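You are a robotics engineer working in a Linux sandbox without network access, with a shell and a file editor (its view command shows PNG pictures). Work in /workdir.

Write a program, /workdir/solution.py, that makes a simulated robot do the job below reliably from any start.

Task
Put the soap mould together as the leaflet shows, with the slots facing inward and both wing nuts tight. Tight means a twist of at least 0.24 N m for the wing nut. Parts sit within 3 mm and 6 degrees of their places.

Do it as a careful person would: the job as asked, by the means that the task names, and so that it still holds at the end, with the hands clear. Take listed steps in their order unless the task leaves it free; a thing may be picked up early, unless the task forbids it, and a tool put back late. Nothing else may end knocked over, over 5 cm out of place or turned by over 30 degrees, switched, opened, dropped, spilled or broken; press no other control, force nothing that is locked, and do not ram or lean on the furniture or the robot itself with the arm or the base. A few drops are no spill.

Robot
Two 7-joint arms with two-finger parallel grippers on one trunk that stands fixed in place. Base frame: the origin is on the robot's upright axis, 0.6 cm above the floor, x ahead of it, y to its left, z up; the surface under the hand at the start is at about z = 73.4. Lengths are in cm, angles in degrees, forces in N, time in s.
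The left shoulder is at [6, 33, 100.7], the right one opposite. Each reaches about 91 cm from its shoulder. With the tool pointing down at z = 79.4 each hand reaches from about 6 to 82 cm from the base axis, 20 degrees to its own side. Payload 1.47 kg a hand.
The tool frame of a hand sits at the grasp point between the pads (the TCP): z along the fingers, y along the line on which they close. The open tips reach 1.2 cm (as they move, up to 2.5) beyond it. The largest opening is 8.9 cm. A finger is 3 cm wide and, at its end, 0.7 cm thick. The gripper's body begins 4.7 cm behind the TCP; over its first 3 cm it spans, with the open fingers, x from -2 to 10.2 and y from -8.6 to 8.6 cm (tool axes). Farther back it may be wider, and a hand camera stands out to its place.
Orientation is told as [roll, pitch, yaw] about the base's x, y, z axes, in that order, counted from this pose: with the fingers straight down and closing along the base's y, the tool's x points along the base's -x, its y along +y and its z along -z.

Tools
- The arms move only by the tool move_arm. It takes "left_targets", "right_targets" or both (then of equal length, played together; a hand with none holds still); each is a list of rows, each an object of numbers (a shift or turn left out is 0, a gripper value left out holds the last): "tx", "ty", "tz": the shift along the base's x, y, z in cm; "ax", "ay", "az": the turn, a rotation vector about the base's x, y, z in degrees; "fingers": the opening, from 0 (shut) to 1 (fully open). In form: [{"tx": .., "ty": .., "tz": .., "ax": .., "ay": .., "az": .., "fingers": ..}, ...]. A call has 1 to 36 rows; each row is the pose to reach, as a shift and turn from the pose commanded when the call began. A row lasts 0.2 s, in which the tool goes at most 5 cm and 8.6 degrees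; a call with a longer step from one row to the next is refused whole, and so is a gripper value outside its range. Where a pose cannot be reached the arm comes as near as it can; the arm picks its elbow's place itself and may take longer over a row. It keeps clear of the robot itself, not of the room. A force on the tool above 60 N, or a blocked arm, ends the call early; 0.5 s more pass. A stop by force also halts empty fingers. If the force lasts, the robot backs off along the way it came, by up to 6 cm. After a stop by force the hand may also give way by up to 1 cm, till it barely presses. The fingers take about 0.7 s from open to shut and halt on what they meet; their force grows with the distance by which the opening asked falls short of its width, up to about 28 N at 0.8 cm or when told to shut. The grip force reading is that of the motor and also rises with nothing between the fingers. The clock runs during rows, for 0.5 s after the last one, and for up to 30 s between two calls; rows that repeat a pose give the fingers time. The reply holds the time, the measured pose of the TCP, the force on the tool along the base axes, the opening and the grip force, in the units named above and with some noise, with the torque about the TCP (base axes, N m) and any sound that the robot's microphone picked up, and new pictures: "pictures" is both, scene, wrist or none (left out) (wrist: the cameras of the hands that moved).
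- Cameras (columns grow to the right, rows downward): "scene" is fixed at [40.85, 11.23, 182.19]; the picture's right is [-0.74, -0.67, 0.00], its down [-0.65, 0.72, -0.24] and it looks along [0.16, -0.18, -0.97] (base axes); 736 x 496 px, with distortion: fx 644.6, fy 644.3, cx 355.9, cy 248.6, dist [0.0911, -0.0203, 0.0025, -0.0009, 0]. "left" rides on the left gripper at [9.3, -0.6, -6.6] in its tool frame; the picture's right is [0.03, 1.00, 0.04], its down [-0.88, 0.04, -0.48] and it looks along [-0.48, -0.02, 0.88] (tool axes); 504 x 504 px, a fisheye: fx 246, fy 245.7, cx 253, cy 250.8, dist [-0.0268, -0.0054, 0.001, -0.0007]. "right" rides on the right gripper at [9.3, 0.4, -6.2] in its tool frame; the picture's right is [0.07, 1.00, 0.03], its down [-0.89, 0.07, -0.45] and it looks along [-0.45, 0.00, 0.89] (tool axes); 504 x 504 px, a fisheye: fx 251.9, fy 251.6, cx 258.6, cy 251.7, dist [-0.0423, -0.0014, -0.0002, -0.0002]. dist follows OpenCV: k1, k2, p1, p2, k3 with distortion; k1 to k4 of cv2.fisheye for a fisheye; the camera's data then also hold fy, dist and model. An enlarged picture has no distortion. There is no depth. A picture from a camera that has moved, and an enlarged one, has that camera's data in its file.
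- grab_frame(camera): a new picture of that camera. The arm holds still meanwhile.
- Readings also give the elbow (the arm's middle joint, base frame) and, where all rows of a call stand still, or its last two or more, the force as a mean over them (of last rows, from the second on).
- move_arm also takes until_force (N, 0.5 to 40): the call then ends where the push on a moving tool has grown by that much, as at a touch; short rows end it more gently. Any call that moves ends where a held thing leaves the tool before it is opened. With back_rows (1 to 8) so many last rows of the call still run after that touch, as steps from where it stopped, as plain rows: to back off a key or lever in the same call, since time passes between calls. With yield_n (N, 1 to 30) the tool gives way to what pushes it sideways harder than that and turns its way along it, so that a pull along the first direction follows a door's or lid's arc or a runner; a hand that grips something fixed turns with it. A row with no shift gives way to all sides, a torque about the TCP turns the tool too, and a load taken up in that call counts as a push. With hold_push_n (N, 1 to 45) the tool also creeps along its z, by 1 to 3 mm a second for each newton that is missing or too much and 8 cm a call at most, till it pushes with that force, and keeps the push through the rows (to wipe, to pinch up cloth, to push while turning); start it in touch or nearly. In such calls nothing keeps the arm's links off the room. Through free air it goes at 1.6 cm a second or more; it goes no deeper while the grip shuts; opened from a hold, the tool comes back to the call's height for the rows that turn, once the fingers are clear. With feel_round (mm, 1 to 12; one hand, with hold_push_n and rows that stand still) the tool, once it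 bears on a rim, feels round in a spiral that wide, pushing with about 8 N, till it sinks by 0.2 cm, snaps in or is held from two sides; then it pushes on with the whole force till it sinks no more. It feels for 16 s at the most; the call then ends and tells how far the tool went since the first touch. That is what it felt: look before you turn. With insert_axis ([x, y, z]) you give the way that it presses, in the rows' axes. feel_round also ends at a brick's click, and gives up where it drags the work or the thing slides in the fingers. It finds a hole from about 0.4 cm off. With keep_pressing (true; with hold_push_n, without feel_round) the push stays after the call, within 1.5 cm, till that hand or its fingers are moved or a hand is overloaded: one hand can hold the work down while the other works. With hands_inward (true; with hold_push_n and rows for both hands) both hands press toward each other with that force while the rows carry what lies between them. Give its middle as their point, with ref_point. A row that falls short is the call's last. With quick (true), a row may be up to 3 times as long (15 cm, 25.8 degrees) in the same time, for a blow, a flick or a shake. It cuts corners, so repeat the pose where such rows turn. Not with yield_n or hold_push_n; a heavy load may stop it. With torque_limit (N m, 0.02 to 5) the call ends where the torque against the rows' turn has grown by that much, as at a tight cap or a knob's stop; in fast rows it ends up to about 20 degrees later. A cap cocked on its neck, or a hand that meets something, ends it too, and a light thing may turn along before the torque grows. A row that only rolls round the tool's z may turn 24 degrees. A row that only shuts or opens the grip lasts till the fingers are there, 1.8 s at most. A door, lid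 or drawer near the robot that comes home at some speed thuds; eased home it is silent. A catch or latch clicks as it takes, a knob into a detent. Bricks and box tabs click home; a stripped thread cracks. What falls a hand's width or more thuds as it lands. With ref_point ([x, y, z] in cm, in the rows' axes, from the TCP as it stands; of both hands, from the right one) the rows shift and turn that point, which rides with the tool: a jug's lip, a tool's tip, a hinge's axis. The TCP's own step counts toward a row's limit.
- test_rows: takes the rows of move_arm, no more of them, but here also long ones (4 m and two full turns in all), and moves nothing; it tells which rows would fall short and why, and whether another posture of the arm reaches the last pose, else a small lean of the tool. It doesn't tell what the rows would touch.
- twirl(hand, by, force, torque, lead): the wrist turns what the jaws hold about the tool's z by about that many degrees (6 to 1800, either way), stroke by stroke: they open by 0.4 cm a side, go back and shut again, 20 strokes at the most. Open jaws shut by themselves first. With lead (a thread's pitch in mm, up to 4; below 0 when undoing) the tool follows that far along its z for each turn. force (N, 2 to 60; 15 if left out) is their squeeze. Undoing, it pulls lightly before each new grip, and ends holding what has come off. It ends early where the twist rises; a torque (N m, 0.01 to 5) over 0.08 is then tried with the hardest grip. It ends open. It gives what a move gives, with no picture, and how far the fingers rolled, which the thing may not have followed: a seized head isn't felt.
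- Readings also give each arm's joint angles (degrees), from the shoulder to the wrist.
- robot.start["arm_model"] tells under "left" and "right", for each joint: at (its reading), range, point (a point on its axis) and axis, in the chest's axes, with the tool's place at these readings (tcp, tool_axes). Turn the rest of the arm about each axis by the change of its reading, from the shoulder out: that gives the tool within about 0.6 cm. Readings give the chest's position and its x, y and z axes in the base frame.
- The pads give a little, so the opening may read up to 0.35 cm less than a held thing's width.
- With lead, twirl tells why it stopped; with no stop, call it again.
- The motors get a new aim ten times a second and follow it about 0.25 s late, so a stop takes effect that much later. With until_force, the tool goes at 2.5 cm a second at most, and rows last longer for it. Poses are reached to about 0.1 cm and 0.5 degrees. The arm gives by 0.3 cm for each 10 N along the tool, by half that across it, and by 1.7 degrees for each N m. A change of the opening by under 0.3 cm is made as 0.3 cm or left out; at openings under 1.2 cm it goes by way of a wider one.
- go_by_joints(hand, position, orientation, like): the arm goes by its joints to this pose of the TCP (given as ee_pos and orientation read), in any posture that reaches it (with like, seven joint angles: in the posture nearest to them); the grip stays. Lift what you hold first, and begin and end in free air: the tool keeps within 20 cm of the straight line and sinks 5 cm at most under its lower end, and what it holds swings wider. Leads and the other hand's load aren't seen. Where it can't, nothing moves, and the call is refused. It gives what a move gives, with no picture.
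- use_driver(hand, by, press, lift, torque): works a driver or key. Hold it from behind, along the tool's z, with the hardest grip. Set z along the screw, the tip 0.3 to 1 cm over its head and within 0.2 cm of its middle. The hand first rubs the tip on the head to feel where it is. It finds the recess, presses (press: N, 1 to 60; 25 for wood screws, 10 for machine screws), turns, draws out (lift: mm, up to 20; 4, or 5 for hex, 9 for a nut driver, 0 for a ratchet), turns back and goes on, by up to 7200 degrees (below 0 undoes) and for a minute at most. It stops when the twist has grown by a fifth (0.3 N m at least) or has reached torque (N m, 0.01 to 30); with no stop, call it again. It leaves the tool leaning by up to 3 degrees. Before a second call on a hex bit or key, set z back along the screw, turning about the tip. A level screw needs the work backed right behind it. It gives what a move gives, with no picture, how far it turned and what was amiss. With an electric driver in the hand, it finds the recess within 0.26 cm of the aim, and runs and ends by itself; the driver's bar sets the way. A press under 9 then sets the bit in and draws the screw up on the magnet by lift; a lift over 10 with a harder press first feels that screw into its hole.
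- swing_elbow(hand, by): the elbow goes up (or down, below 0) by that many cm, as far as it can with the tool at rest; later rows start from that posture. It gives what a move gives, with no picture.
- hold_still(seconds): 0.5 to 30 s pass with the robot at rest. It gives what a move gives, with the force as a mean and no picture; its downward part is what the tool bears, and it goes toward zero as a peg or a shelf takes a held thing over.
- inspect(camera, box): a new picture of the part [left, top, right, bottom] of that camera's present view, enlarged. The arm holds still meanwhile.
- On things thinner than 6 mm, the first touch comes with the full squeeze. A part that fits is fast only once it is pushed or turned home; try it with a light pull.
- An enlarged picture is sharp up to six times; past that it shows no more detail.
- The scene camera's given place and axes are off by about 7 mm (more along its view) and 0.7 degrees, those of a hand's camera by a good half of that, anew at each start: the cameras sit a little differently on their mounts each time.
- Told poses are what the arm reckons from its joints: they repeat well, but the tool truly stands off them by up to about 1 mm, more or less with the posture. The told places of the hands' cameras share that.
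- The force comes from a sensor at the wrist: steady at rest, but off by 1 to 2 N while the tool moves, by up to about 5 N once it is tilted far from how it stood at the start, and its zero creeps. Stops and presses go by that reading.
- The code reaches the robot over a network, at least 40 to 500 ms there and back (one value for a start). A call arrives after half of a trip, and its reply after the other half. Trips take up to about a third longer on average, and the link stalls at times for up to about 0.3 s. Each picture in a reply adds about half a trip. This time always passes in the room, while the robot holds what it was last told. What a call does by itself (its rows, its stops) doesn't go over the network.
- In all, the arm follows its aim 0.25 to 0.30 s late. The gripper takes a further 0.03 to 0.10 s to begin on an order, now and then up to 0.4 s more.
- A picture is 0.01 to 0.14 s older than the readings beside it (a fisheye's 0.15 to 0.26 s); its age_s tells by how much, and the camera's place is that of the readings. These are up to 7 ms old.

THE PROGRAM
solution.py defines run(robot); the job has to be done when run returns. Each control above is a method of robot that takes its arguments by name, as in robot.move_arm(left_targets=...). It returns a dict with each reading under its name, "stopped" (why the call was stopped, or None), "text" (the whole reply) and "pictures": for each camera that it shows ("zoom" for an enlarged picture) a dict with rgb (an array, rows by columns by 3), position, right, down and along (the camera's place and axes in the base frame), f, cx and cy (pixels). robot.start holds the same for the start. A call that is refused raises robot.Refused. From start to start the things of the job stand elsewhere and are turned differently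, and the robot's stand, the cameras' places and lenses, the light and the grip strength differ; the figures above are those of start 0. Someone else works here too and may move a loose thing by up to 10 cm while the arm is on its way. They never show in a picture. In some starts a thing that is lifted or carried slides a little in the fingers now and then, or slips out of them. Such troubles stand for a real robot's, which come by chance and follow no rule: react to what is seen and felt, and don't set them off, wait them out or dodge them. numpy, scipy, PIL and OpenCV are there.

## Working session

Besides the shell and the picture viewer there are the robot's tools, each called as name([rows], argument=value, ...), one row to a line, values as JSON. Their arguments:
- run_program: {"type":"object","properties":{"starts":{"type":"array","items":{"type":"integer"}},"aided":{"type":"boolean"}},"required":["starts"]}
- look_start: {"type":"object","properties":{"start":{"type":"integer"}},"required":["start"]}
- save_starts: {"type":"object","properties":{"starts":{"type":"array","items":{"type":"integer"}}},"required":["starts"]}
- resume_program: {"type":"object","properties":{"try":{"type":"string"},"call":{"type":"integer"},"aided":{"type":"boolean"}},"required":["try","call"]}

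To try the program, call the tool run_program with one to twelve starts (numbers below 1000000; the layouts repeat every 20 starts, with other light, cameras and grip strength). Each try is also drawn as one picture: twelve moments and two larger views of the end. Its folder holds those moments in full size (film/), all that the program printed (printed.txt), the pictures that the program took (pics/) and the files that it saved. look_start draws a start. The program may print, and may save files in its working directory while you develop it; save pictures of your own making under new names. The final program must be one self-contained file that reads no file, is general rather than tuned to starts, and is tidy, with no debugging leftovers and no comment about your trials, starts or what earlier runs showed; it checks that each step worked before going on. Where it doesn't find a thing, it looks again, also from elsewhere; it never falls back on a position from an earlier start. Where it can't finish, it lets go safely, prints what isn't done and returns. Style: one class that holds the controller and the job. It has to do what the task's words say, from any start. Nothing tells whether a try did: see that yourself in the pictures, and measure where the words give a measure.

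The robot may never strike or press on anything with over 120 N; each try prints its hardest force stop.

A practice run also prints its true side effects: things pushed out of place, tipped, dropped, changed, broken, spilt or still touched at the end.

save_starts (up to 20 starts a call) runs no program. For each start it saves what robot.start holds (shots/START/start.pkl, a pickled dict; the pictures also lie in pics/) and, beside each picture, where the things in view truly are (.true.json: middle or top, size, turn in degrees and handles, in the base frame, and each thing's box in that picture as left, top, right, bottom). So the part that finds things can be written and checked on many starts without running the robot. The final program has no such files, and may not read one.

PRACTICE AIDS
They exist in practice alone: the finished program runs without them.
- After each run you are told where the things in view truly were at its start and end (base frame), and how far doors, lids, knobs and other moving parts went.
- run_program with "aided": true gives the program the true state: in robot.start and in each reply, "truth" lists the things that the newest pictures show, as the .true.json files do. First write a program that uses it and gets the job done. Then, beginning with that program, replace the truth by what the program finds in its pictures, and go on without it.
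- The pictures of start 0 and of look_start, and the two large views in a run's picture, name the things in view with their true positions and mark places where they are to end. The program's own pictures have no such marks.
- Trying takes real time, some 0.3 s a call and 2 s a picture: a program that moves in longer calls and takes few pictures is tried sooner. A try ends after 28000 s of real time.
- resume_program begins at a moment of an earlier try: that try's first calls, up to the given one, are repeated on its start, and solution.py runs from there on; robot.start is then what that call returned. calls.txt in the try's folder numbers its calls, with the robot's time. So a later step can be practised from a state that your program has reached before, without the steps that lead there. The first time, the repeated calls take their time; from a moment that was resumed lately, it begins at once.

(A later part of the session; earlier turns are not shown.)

```bash
cd /workdir && ls && wc -l src/*.py dev.py && cat src/a_geom.py src/b_shapes.py
```

```text
__pycache__
build.sh
collect.py
dev.py
ed.py
lg.sh
lib.py
mk.sh
mock.py
mont.py
old
pics
runs
shm.py
shots
solution.py
src
start0
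sv.py
t1.py
t2.py
v
x1.py
  101 src/a_geom.py
  209 src/b_shapes.py
  309 src/c_view.py
  153 src/d_arm.py
  238 src/e_motion.py
  175 src/f_find.py
  321 src/g_work.py
    2 src/z_run.py
   86 dev.py
 1594 total
"""Puts the soap mould together: boards, end boards, dividers, yokes and wing nuts, in the leaflet's order.

Things are found by fitting the edges of their models to pictures from the hand cameras.
Lengths are in cm and angles in degrees.
"""
from functools import lru_cache
from itertools import product
from types import SimpleNamespace as Record

import cv2
import numpy as np
from scipy.ndimage import gaussian_filter1d, maximum_filter
from scipy.spatial import ConvexHull
from scipy.spatial.transform import Rotation

X, Y, Z = np.eye(3)
DOWN = np.diag([-1.0, 1.0, -1.0])


# ---------------------------------------------------------------- poses

def turn(axis, degrees=1.0):
    """Rotation matrix about a unit axis, or by a rotation vector."""
    return cv2.Rodrigues(np.radians(np.asarray(axis, float) * degrees))[0]


def rotvec(rotation):
    return Rotation.from_matrix(rotation).as_rotvec(degrees=True)


def pose(position=(0, 0, 0), rotation=np.eye(3)):
    matrix = np.eye(4)
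    matrix[:3, :3], matrix[:3, 3] = rotation, position
    return matrix


def inverse(frame):
    return pose(-frame[:3, :3].T @ frame[:3, 3], frame[:3, :3].T)


def carry(frame, points):
    """Points of a frame in its parent's axes."""
    return np.asarray(points, float) @ frame[:3, :3].T + frame[:3, 3]


def shifted(frame, shift):
    """The pose, shifted along its parent's axes."""
    return pose(frame[:3, 3] + shift, frame[:3, :3])


def nudged(frame, step):
    """The pose after a step (shift and rotation vector) in its own axes."""
    return frame @ pose(step[:3], turn(step[3:]))


def between(one, other, share):
    """The pose so far along the way from one pose to the other."""
    step = inverse(one) @ other
    return nudged(one, share * np.r_[step[:3, 3], rotvec(step[:3, :3])])


def gap(one, other):
    """Distance and angle between two poses."""
    cosine = (np.trace(one[:3, :3].T @ other[:3, :3]) - 1) / 2
    return norm(one[:3, 3] - other[:3, 3]), np.degrees(np.arccos(np.clip(cosine, -1, 1)))


def norm(vectors):
    return np.sqrt(np.square(vectors).sum(-1))


def unit(vectors):
    return vectors / np.maximum(norm(vectors), 1e-12)[..., None]


def heading(vectors):
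    return np.degrees(np.arctan2(vectors[..., 1], vectors[..., 0]))


def angle(one, other):
    return np.degrees(np.arccos(np.clip(unit(one) @ unit(other), -1, 1)))


def swing(one, other):
    """The shortest rotation vector that takes one direction to the other."""
    return unit(np.cross(one, other)) * angle(one, other)


def footprint(frame):
    """The pose's place and turn as seen from above."""
    return pose((*frame[:2, 3], 0), turn(Z, heading(frame[:3, 0])))


def wrapped(degrees):
    return (degrees + 180) % 360 - 180


def without(things, *left_out):
    return [thing for thing in things if not any(thing is other for other in left_out)]


# ---------------------------------------------------------------- shapes

EDGE_STEP = 0.06
BASE_TOP, GROOVE_FLOOR, GROOVE_Y, STUD_X, STUD_TOP = 2.2, 1.4, 3.35, 13.95, 9.8
BOARD_HEIGHT, END_X, DIVIDER_X = 5.9, 11.95, 5.8
BOARD_TOP = GROOVE_FLOOR + BOARD_HEIGHT
YOKE_FEET, YOKE_HEIGHT = 1.2, 2.4
WING = [(0.55, 0.25), (1.28, 0.51), (1.87, 1.39), (1.77, 2.16), (1.1, 2.15), (0.55, 1.03)]


def both(half):
    return -half, half


def block(xs, ys, zs, top=0.0, corner=0.0):
    """Corner points of a box, with chamfers round its top and down its corners."""
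    points = []
    for (z, inset), (x, sx), (y, sy) in product([(zs[0], 0), (zs[1] - top, 0), (zs[1], top)],
                                                [(min(xs), 1), (max(xs), -1)], [(min(ys), 1), (max(ys), -1)]):
        points += [(x + sx * (inset + corner), y + sy * inset, z), (x + sx * inset, y + sy * (inset + corner), z)]
    return points


def lathe(profile, x=0.0, phase=0.0):
    """Corner points of an upright body of revolution, from (radius, height) pairs."""
    return [(x + r * np.cos(a), r * np.sin(a), z) for r, z in profile for a in (np.arange(16) + phase) * np.pi / 8]


def pieces_of(kind):
    """Convex pieces of a thing at its nominal size; the origin is the middle of its foot."""
    sides = (-1, 1)
    if kind == "base":
        rim = dict(zs=(0.5, BASE_TOP), top=0.1, corner=0.3)
        stud = [(0.3, STUD_TOP - 1.8), (0.3, STUD_TOP - 0.1), (0.2, STUD_TOP)]
        return ([block(both(16.5), both(5.75), (0, GROOVE_FLOOR), corner=0.3),
                 block(both(16.2), both(2.7), (0.5, BASE_TOP), top=0.1)]
                + [block(both(16.5), (4.0 * s, 5.75 * s), **rim) for s in sides]
                + [block((15.25 * s, 16.5 * s), both(5.75), **rim) for s in sides]
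                + [lathe(stud, STUD_X * s) for s in sides]
                + [lathe([(0.26, 1), (0.26, STUD_TOP - 1.8)], STUD_X * s) for s in sides])
    if kind == "board":
        cuts = [0.2, DIVIDER_X - 0.2, DIVIDER_X + 0.2, END_X - 0.55, END_X + 0.55, 15.2]
        return ([block(both(15.2), (-0.6, 0.2), (0, BOARD_HEIGHT), top=0.09)]
                + [block(s * np.array(cuts[k:k + 2]), both(0.6), (0, BOARD_HEIGHT), top=0.09)
                   for s in sides for k in (0, 2, 4)])
    if kind == "end board":
        return [block(both(0.5), both(3.1), (0, 5.0), top=0.08)]
    if kind == "divider":
        return [block(both(0.15), both(3.1), (0, 5.0)), block(both(0.15), both(1.7), (1, 6.8))]
    if kind == "yoke":
        return ([block(both(1.1), both(5.1), (YOKE_FEET, YOKE_HEIGHT), top=0.1, corner=0.2)]
                + [block(both(1.05), (4.05 * s, 5.0 * s), (0, YOKE_FEET + 0.1)) for s in sides])
    if kind == "wing nut":
        return ([lathe([(0.75, 0), (0.79, 0.04), (0.79, 0.96), (0.75, 1.0)], phase=0.5)]
                + [[(s * x, y, z) for x, z in WING for y in both(0.15)] for s in sides])
    if kind == "plate rack":
        return [block(both(10), both(4.5), (0, 2.4), top=0.1, corner=0.2)]
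    if kind == "board rack":
        return ([block(both(7), both(1.2), (0, 0.8))]
                + [block((5.75 * s, 8.25 * s), both(5), (0, 0.8)) for s in sides]
                + [block((5.75 * s, 8.25 * s), ys, (0, 2.4), top=0.08)
                   for s in sides for ys in ((-5, -3.48), both(2.12), (3.48, 5))])
    if kind == "fingertip":
        return [[(s * x, y, z) for s in sides for y in ys for x, z in ((half, -3), (half, end - 0.2), (half - 0.2, end))]
                for half, ys, end in ((1.5, (0, 0.27), -0.1), (1.55, (0.22, 0.7), -0.05))]
    if kind == "finger":
        knuckle = [(0.3, -3.7), (1.25, -2.8), (4.2, -6.0), (4.2, -8.0), (0.3, -8.0)]
        return [block(both(1.58), (0, 0.72), (-3.7, 0.06), top=0.05), block(both(1.58), (0.3, 1.25), (-4.5, -1.55)),
                [(x, y, z) for x in both(1.7) for y, z in knuckle]]
    if kind == "palm":
        return [block(both(2.4), both(4.9), (-8, -4.7)) + block(both(3.8), both(5.2), (-17, -8))]
    if kind == "cuff":
        camera = [(8.1, -5.7), (10.5, -7.0), (11.8, -9.5), (4.7, -18), (3.5, -16)]
        return [[(x, y, z) for x, z in camera for y in both(2.8)], block((-6.3, -3), both(2), (-17, -8.3)),
                block(both(4.8), both(4.8), (-31, -16), corner=2.8)]
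    raise KeyError(kind)


def depth(shape, points):
    """How far points lie inside a shape (above 0) or, at least, outside it (below 0)."""
    return -np.min([(points @ planes[:, :3].T + planes[:, 3]).max(1) for planes in shape.planes], axis=0)


def edge_rows(hull, step):
    """Rows of point, tangent and the two face normals along the edges of a convex hull."""
    edges = {}
    for face, corners in enumerate(hull.simplices):
        for k, other in enumerate(hull.neighbors[face]):
            normals = hull.equations[[face, other], :3]
            if normals[0] @ normals[1] < 0.9999:
                edges[tuple(sorted(np.delete(corners, k)))] = normals.ravel()
    for ends, normals in edges.items():
        a, b = hull.points[list(ends)]
        count = max(1, int(norm(b - a) / step))
        along = (np.arange(count)[:, None] + 0.5) / count
        yield np.hstack([a + along * (b - a), np.tile(np.r_[unit(b - a), normals], (count, 1))])


def ring_rows(radius, height, facing):
    """The same rows for the rim of an upright hole."""
    angles = np.arange(0, 2 * np.pi, EDGE_STEP / radius)
    cos, sin, one = np.cos(angles), np.sin(angles), np.ones_like(angles)
    return np.c_[radius * cos, radius * sin, height * one, -sin, cos, 0 * one,
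                 0 * one, 0 * one, facing * one, -cos, -sin, 0 * one]


def make_shape(pieces):
    """A union of convex pieces; its skin is a set of points along all their edges."""
    hulls = [ConvexHull(piece) for piece in pieces]
    corners = np.vstack([hull.points[hull.vertices] for hull in hulls])
    low, high = corners.min(0), corners.max(0)
    skin = np.vstack([corners] + [rows[:, :3] for hull in hulls for rows in edge_rows(hull, 0.35)])
    return Record(hulls=hulls, planes=[np.unique(hull.equations.round(7), axis=0) for hull in hulls], skin=skin,
                  corners=corners, low=low, high=high, box=np.array(list(product(*zip(low, high)))),
                  middle=(low + high) / 2, radius=norm(high - low) / 2)


@lru_cache(None)
def shape_of(kind):
    return make_shape(pieces_of(kind))


@lru_cache(None)
def edges_of(kind):
    """Closely spaced points on the edges that a thing can show: not those inside it or on its flat seams."""
    shape = shape_of(kind)
    rows = np.vstack([rows for hull in shape.hulls for rows in edge_rows(hull, EDGE_STEP)])
    across = np.cross(rows[:, 3:6], rows[:, 6:9])
    filled = sum(depth(shape, rows[:, :3] + 0.01 * (np.cos(a) * rows[:, 6:9] + np.sin(a) * across)) > -1e-4
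                 for a in (np.arange(36) + 0.25) * np.pi / 18)
    holes = {"yoke": [(0.47, YOKE_HEIGHT, 1)], "wing nut": [(0.33, 0, -1), (0.33, 1.0, 1)]}.get(kind, [])
    rows = np.vstack([rows[(filled != 18) & (filled < 35)]] + [ring_rows(*hole) for hole in holes])
    normals = rows[:, 6:].reshape(-1, 2, 3)
    return Record(points=rows[:, :3], tangents=rows[:, 3:6], normals=normals,
                  smooth=(normals[:, 0] * normals[:, 1]).sum(1) > 0.85, rank=np.arange(len(rows)) * 0.6180339887 % 1)


@lru_cache(None)
def filling_of(kind):
    """Points spread through the inside of a thing."""
    shape = shape_of(kind)
    points = np.random.default_rng(0).uniform(shape.low, shape.high, (4000, 3))
    return points[depth(shape, points) > 0.08][:150]


# ---------------------------------------------------------------- things

def make_thing(kind, frame, scale=1.0, shape=None):
    """A thing; if a rack or the base carries it, home is its pose in that carrier's axes."""
    return Record(kind=kind, shape=shape or shape_of(kind), frame=frame, scale=scale, carrier=None, home=None, seat=None)


def moved(thing, frame):
    """A copy of the thing at another pose."""
    return make_thing(thing.kind, frame, thing.scale, thing.shape)


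def outward(thing, points):
    """Points of a thing's model in the base frame."""
    return carry(thing.frame, np.asarray(points, float) * thing.scale)


def inward(thing, points):
    return (points - thing.frame[:3, 3]) @ thing.frame[:3, :3] / thing.scale


def middle(thing):
    return outward(thing, thing.shape.middle)


def corners(things):
    return np.vstack([outward(thing, thing.shape.corners) for thing in things])


def hides(thing, points, eye, margin=-0.012):
    """Whether the thing, grown by the margin, lies between each point and the eye."""
    shape, points = thing.shape, inward(thing, points)
    rays = inward(thing, eye) - points
    share = np.clip(((shape.middle - points) * rays).sum(1) / (rays * rays).sum(1), 0, 1)
    near = np.flatnonzero(norm(points + share[:, None] * rays - shape.middle) < shape.radius + margin + 0.1)
    hidden = np.zeros(len(points), bool)
    for planes in shape.planes:
        if not len(near):
            break
        rate = rays[near] @ planes[:, :3].T
        rate[np.abs(rate) < 1e-9] = 1e-9
        cross = (margin - points[near] @ planes[:, :3].T - planes[:, 3]) / rate
        hit = np.where(rate < 0, cross, 0).max(1) < np.where(rate > 0, cross, 1).min(1).clip(None, 1)
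        hidden[near[hit]] = True
        near = near[~hit]
    return hidden


def touches(one, other, margin):
    """Whether two things come nearer to each other than the margin."""
    for a, b in ((one, other), (other, one)):
        box = inward(b, outward(a, a.shape.box))
        if (box.min(0) > b.shape.high + margin).any() or (box.max(0) < b.shape.low - margin).any():
            return False
    return any(reaches(b, outward(a, a.shape.skin), margin) for a, b in ((one, other), (other, one)))


def reaches(thing, points, margin):
    """Whether the thing comes nearer to any of the points than the margin."""
    points = inward(thing, points)
    points = points[((points > thing.shape.low - margin) & (points < thing.shape.high + margin)).all(1)]
    return len(points) > 0 and depth(thing.shape, points).max() > -margin
```

```bash
cd /workdir && cat src/c_view.py
```

```text
# ---------------------------------------------------------------- pictures

MOUNT_SPREAD = np.array([0.4, 0.4, 0.4, 0.45, 0.45, 0.45])
STANCE_SPREAD = np.array([0.04, 0.04, 0.04, 0.06, 0.06, 0.06])
CHART_CELL = 0.5


def camera_pose(picture):
    u, _, vt = np.linalg.svd(np.c_[picture["right"], picture["down"], picture["along"]])
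    return pose(picture["position"], u @ vt)


def make_lens(picture):
    return Record(size=np.array(np.shape(picture["rgb"])[1::-1]), centre=np.array([picture["cx"], picture["cy"]]),
                  focal=np.array([picture["f"], picture.get("fy", picture["f"])]),
                  fisheye=picture["dist"] if picture.get("model") == "fisheye" else None)


def make_stance(told, mount, blinds):
    """Where a camera stood: its told pose, its mount's correction, the arm's own error, and what blocked it."""
    return Record(told=told, mount=mount, slack=np.zeros(6), blinds=blinds)


def make_view(picture, stance):
    rgb = np.asarray(picture["rgb"], np.float32)
    return Record(lens=make_lens(picture), stance=stance, tones=np.log(cv2.GaussianBlur(rgb, (0, 0), 0.7) + 25))


def eye_of(stance):
    return nudged(stance.told, stance.mount + stance.slack)


def project(lens, eye, points):
    """Pixels of points in the base frame, for a camera at that pose."""
    local = (points - eye[:3, 3]) @ eye[:3, :3]
    if lens.fisheye is None:
        gain = 1 / np.maximum(local[..., 2], 1e-3)
    else:
        radius = np.maximum(norm(local[..., :2]), 1e-9)
        theta = np.minimum(np.arctan2(radius, local[..., 2]), 1.3)
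        gain = theta * np.polyval(np.r_[lens.fisheye[::-1], 1], theta ** 2) / radius
    return local[..., :2] * gain[..., None] * lens.focal + lens.centre


def shows(lens, pixels):
    inside = ((pixels > 4) & (pixels < lens.size - 5)).all(-1)
    return inside if lens.fisheye is None else inside & (norm(pixels - lens.centre) < 0.48 * lens.size[0])


def box_round(lens, eye, points):
    """The box of a fisheye picture whose undistorted enlargement just holds the points."""
    local = carry(inverse(eye), points)
    flat = (local[:, :2] / np.maximum(local[:, 2:], 1e-3)).clip(-1.1, 1.1)
    centre, half = (flat.min(0) + flat.max(0)) / 2, max(0.53 * np.ptp(flat, axis=0).max(), 0.17)
    square = np.array([(*(centre + offset), 1) for offset in product(both(half), repeat=2)])
    pixels = project(lens, np.eye(4), square).clip(0, lens.size - 1)
    return [float(edge) for edge in (max(pixels[:2, 0]), max(pixels[::2, 1]), min(pixels[2:, 0]), min(pixels[1::2, 1]))]


def sample(image, pixels):
    pixels = np.clip(pixels, -1e4, 1e4).astype(np.float32)
    return cv2.remap(image, pixels[..., 0], pixels[..., 1], cv2.INTER_LINEAR, borderMode=cv2.BORDER_REPLICATE)


def facing(thing, eye):
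    """Which of a thing's edge points would be drawn as seen from a point, were nothing in the way."""
    edges = edges_of(thing.kind)
    faces = (edges.normals * (inward(thing, eye) - edges.points)[:, None]).sum(2) > 0
    return np.where(edges.smooth, faces[:, 0] != faces[:, 1], faces.any(1))


def outline(view, thing, scenery, spacing=6.0):
    """Points and tangents, in the model's axes, of the thing's edges that a view shows, so many pixels apart."""
    edges, eye = edges_of(thing.kind), eye_of(view.stance)
    index = np.flatnonzero(facing(thing, eye[:3, 3]))
    pixels = project(view.lens, eye, outward(thing, edges.points[index]))
    ahead = project(view.lens, eye, outward(thing, edges.points[index] + EDGE_STEP * edges.tangents[index]))
    index = index[shows(view.lens, pixels) & (edges.rank[index] < norm(ahead - pixels) / spacing)]
    screens = [(other, -0.012) for other in [thing] + without(scenery, thing)]
    for other, margin in screens + [(blind, 0.1) for blind in view.stance.blinds]:
        if len(index):
            index = index[~hides(other, outward(thing, edges.points[index]), eye[:3, 3], margin)]
    return edges.points[index], edges.tangents[index]


def parallax(view, thing, frame):
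    """How far, across the lines of sight, a thing's corners would seem to move if it took another pose."""
    eye, places = eye_of(view.stance)[:3, 3], corners([thing])
    return norm(np.cross(corners([moved(thing, frame)]) - places, unit(places - eye))).mean()


def make_match(view, thing, scenery, doubt):
    """The picture edges that lie near a thing's edges, which may be off by about so many cm."""
    points, tangents = outline(view, thing, scenery)
    if not len(points):
        return None
    eye, places = eye_of(view.stance), outward(thing, points)
    pixels = project(view.lens, eye, places)
    along = unit(project(view.lens, eye, outward(thing, points + 0.01 * tangents)) - pixels)
    normals = along[:, ::-1] * [1, -1]
    sigma = np.clip(doubt * view.lens.focal[0] / np.median(norm(places - eye[:3, 3])), 0.9, 40)
    offsets = np.arange(-int(2.5 * sigma) - 4, int(2.5 * sigma) + 5)
    lines = pixels[:, None] + offsets[:, None] * normals[:, None]
    profiles = np.array([sample(view.tones, lines + k * along[:, None]) for k in (-3, -1.5, 0, 1.5, 3)])
    slopes = gaussian_filter1d(profiles, 0.7, axis=2, order=1, mode="nearest")
    slope, drift = norm(slopes.mean(0)), norm(slopes[0] + slopes[1] - slopes[3] - slopes[4]) / 4
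    before, here, after = slope[:, :-2], slope[:, 1:-1], slope[:, 2:]
    peaks = np.where((here >= before) & (here > after), here - 0.5 * drift[:, 1:-1], 0).clip(0)
    tops = offsets[1:-1] + np.clip(0.5 * (before - after) / np.minimum(before - 2 * here + after, -1e-9), -0.5, 0.5)
    best = np.argsort(-peaks, axis=1)[:, :6]
    peaks = np.take_along_axis(peaks, best, 1)
    return Record(view=view, thing=thing, points=points, pixels=pixels, normals=normals, sigma=sigma,
                  offsets=np.take_along_axis(tops, best, 1), strengths=peaks ** 2 / (peaks ** 2 + 0.05 ** 2))


def residuals(match, eye):
    """For a match's points: their places, how far off their picture edges they are, weights and gradients."""
    places = outward(match.thing, match.points)
    probes = project(match.view.lens, eye, places + 1e-3 * np.eye(4, 3, -1)[:, None])
    probes = ((probes - match.pixels) * match.normals).sum(2)
    errors = probes[0][:, None] - match.offsets
    votes = match.strengths * np.exp(-0.5 * (errors / match.sigma) ** 2)
    total, match.support = votes.sum(1), votes.max(1)
    weights = total / (total + 0.3) / (2 * match.sigma) ** 2
    return places, (votes * errors).sum(1) / (total + 1e-9), weights, (probes[1:] - probes[0]).T / 1e-3


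def leverage(frame, places, gradients):
    """How residuals change with a step of the frame that their points ride on."""
    gradients, arms = gradients @ frame[:3, :3], (places - frame[:3, 3]) @ frame[:3, :3]
    return np.c_[gradients, np.radians(np.cross(arms, gradients))]


def group(things, spread, frame=None):
    """Things that move as one, by about this spread of shifts and turns along the frame's axes."""
    frame = pose(middle(things[0])) if frame is None else frame
    return Record(things=things, spread=np.asarray(spread, float), frame=frame, step=np.zeros(6))


def fit(views, groups, scenery, doubt, mounts=(), rescale=False):
    """Moves the groups till their edges lie on the views' edges, and notes each thing's support (0 to 1).

    The given camera mounts are corrected along with them, and so is the things' common size, if asked.
    """
    stances = list({id(view.stance): view.stance for view in views}.values())
    growth = np.zeros(1)
    unknowns = ([(each.step, each.spread) for each in groups] + [(mount, MOUNT_SPREAD) for mount in mounts]
                + [(stance.slack, STANCE_SPREAD) for stance in stances if len(stances) > 1]
                + [(growth, [0.05])] * rescale)
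    slots = {id(values): 6 * k + np.arange(len(values)) for k, (values, _) in enumerate(unknowns)}
    prior = np.concatenate([spread for _, spread in unknowns]) ** -2.0
    things = [(thing, each) for each in groups for thing in each.things]
    scenery = without(scenery, *(thing for thing, _ in things)) + [thing for thing, _ in things]
    for sigma in np.geomspace(doubt, 0.02, 2 + int(np.log(doubt / 0.02) / 0.6)):
        matches = [(make_match(view, thing, scenery, sigma), each) for view in views for thing, each in things]
        matches = [(match, each) for match, each in matches if match]
        for _ in range(5):
            normal, pull = np.diag(prior), prior * np.concatenate([values for values, _ in unknowns])
            eyes = {id(stance): eye_of(stance) for stance in stances}
            for match, each in matches:
                stance = match.view.stance
                places, errors, weights, gradients = residuals(match, eyes[id(stance)])
                of_eye = -leverage(eyes[id(stance)], places, gradients)
                of_size = (gradients * (places - each.frame[:3, 3])).sum(1, keepdims=True)
                parts = [(slots[id(values)], columns) for values, columns in
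                         ((each.step, leverage(each.frame, places, gradients)), (stance.mount, of_eye),
                          (stance.slack, of_eye), (growth, of_size)) if id(values) in slots]
                index, jacobian = np.concatenate([p[0] for p in parts]), np.hstack([p[1] for p in parts])
                normal[np.ix_(index, index)] += jacobian.T @ (jacobian * weights[:, None])
                pull[index] += jacobian.T @ (weights * errors)
            steps = -1.3 * np.linalg.solve(normal, pull)
            for values, _ in unknowns:
                values += steps[slots[id(values)]]
            factor = 1 + steps[-1] if rescale else 1
            for each in groups:
                before, each.frame = inverse(each.frame), nudged(each.frame, steps[slots[id(each.step)]])
                for thing in each.things:
                    local = before @ thing.frame
                    thing.frame = each.frame @ pose(local[:3, 3] * factor, local[:3, :3])
                    thing.scale *= factor
    for thing, _ in things:
        seen = np.concatenate([np.zeros(5)] + [match.support for match, _ in matches if match.thing is thing])
        thing.support, thing.seen = seen.mean(), len(seen) - 5
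    return np.concatenate([np.zeros(5)] + [match.support for match, _ in matches]).mean()


def from_above(view, xs, ys, height):
    """The view's tones on a level grid, and which cells it shows."""
    grid = np.stack(np.meshgrid(xs, ys, [height], indexing="ij"), -1)[:, :, 0]
    pixels = project(view.lens, eye_of(view.stance), grid)
    return sample(view.tones, pixels), shows(view.lens, pixels)


def edge_maps(view, xs, ys, height):
    """For twelve directions: how much each cell of a level grid looks like an edge across that direction."""
    tones, shown = from_above(view, xs, ys, height)
    tones = cv2.GaussianBlur(tones, (0, 0), 0.6)
    dx, dy = np.gradient(tones, axis=(0, 1))
    xx, xy, yy = (cv2.GaussianBlur((a * b).sum(2), (0, 0), 0.8) for a, b in ((dx, dx), (dx, dy), (dy, dy)))
    sharpness = np.hypot(xx - yy, 2 * xy)
    strength, direction = shown * sharpness / (xx + yy + 0.06 ** 2), np.arctan2(2 * xy, xx - yy)
    maps = [(strength * np.cos(direction - k * np.pi / 6).clip(0) ** 2).astype(np.float32) for k in range(12)]
    return [each - 0.7 * cv2.blur(each, (13, 13)) for each in maps]


def search(view, things, centre, half, sweep, count):
    """The likeliest shifts and turns over the table for things that are given standing at x = y = 0."""
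    cell, points, tangents = 0.2, [], []
    for thing in things:
        edges = edges_of(thing.kind)
        places, along = outward(thing, edges.points), edges.tangents @ thing.frame[:3, :3].T
        index = np.flatnonzero(facing(thing, middle(thing) + 300 * Z) & (np.abs(along[:, 2]) < 0.3))
        for other, side in product(things, (X, -X, Y, -Y)):
            index = index[~hides(other, places[index], middle(thing) + 300 * Z + 150 * side)]
        index = index[np.argsort(edges.rank[index])[:120 // len(things) + 10]]
        points, tangents = points + [places[index]], tangents + [along[index]]
    points, normals = np.vstack(points), heading(np.vstack(tangents)) + 90
    levels = np.round((points[:, 2] - points[:, 2].max()) / 0.5) * 0.5 + points[:, 2].max() - 0.05
    radius = norm(points[:, :2]).max()
    rim, (nx, ny) = int(radius / cell) + 2, (2 * np.asarray(half) / cell).astype(int)
    xs, ys = (centre[k] - half[k] + cell * np.arange(-rim, n + rim) for k, n in enumerate((nx, ny)))
    maps = {level: edge_maps(view, xs, ys, level) for level in set(levels)}
    turns = np.arange(0, sweep, min(8.0, np.degrees(0.4 / radius)))
    best, best_turn = np.full((nx, ny), -1e9, np.float32), np.zeros((nx, ny))
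    for yaw in turns:
        total = np.zeros((nx, ny), np.float32)
        cells = np.round((points @ turn(Z, yaw).T)[:, :2] / cell).astype(int) + rim
        for level, way, (i, j) in zip(levels, np.round((normals + yaw) / 15).astype(int) % 12, cells):
            total += maps[level][way][i:i + nx, j:j + ny]
        best_turn[total > best] = yaw
        np.maximum(best, total, out=best)
    peaks = np.argwhere(best == maximum_filter(best, 9))
    peaks = peaks[np.argsort(-best[tuple(peaks.T)])[:count]]
    return [(best[i, j] / len(points), pose((xs[i + rim], ys[j + rim], 0), turn(Z, best_turn[i, j]))) for i, j in peaks]


def is_table(tones):
    """Which tones have the blue of the table."""
    return tones[..., 2] - tones[..., :2].max(-1) > 0.15


def tones_at(view, points, scenery):
    """The view's tones at points, and which of the points it shows."""
    eye = eye_of(view.stance)
    pixels = project(view.lens, eye, points)
    shown = shows(view.lens, pixels)
    for other in scenery + view.stance.blinds:
        shown &= ~hides(other, points, eye[:3, 3])
    return sample(view.tones, pixels[None])[0], shown


def solidity(views, things, scenery):
    """The share of the things' bodies in place of which the views show no table."""
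    points = np.vstack([outward(thing, filling_of(thing.kind)) for thing in things])
    seen = np.concatenate([~is_table(tones[shown]) for view in views
                           for tones, shown in [tones_at(view, points, without(scenery, *things))]])
    return seen.sum() / max(1, len(seen))


def face_slots(views, board, scenery):
    """Turns a board's model round if the views show the slots' notches on its other side."""
    slots = np.array([0, *both(DIVIDER_X), *both(END_X)])
    points = [(x + aside, y, BOARD_HEIGHT) for y, aside, x in product(both(0.4), (0, -1.1, 1.1), slots)]
    contrast = np.zeros(2)
    for view in views:
        tones, shown = tones_at(view, outward(board, points), without(scenery, board))
        tones = tones.reshape(2, 3, -1, 3)
        contrast += norm(tones[:, :1] - tones[:, 1:]).min(1) @ shown.reshape(6, -1).all(0)
    if contrast[0] > contrast[1]:
        board.frame = board.frame @ pose(rotation=turn(Z, 180))
        if board.carrier:
            board.home = board.home @ pose(rotation=turn(Z, 180))


def chart_of(views, table):
    """A map of the table: the cells that some view shows bare, and those that are white and never bare."""
    xs, ys = np.arange(10, 108, CHART_CELL), np.arange(-70, 70, CHART_CELL)
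    bare, white = np.zeros((2, len(xs), len(ys)), bool)
    for view in views:
        tones, shown = from_above(view, xs, ys, table)
        blue = shown & is_table(tones)
        if blue.any():
            bare |= blue
            white |= shown & (np.ptp(tones, axis=2) < 0.22) & (tones.mean(2) > np.median(tones[blue].mean(1)) + 0.1)
    white = cv2.morphologyEx(white.astype(np.uint8), cv2.MORPH_CLOSE, np.ones((5, 5))) & ~bare & (xs > 45)[:, None]
    white, bare = (cv2.morphologyEx(mask.astype(np.uint8), cv2.MORPH_OPEN, np.ones((5, 5))) for mask in (white, bare))
    return Record(xs=xs, ys=ys, bare=bare, white=white)


def biggest_patch(chart, mask):
    """The corners of the convex outline of the biggest patch in a mask of the chart."""
    contours = cv2.findContours(mask, cv2.RETR_EXTERNAL, cv2.CHAIN_APPROX_SIMPLE)[0]
    if not contours:
        raise RuntimeError("the table and the leaflet are not in sight")
    hull = cv2.approxPolyDP(cv2.convexHull(max(contours, key=cv2.contourArea)), 3, True)[:, 0]
    return np.c_[chart.xs[hull[:, 1]], chart.ys[hull[:, 0]]]


def leaflet_on(chart, table):
    """A wedge round the leaflet, which leans back from the front edge of the white patch."""
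    hull = biggest_patch(chart, chart.white)
    ends = max(zip(hull, np.roll(hull, 1, 0)), key=lambda e: min(abs(e[0] - e[1])[1], 38) - 0.5 * (e[0] + e[1])[0])
    a, b = sorted(ends, key=lambda end: end[1])
    half, height = norm(b - a) / 2 + 1, 29.5
    wedge = [(x, y, z) for x, z in ((-0.3, 0), (0.42 * height, height), (22, 0)) for y in both(half)]
    frame = pose((*(a + b) / 2, table), turn(Z, heading(b - a) - 90))
    return make_thing("leaflet", frame, shape=make_shape([wedge]))
```

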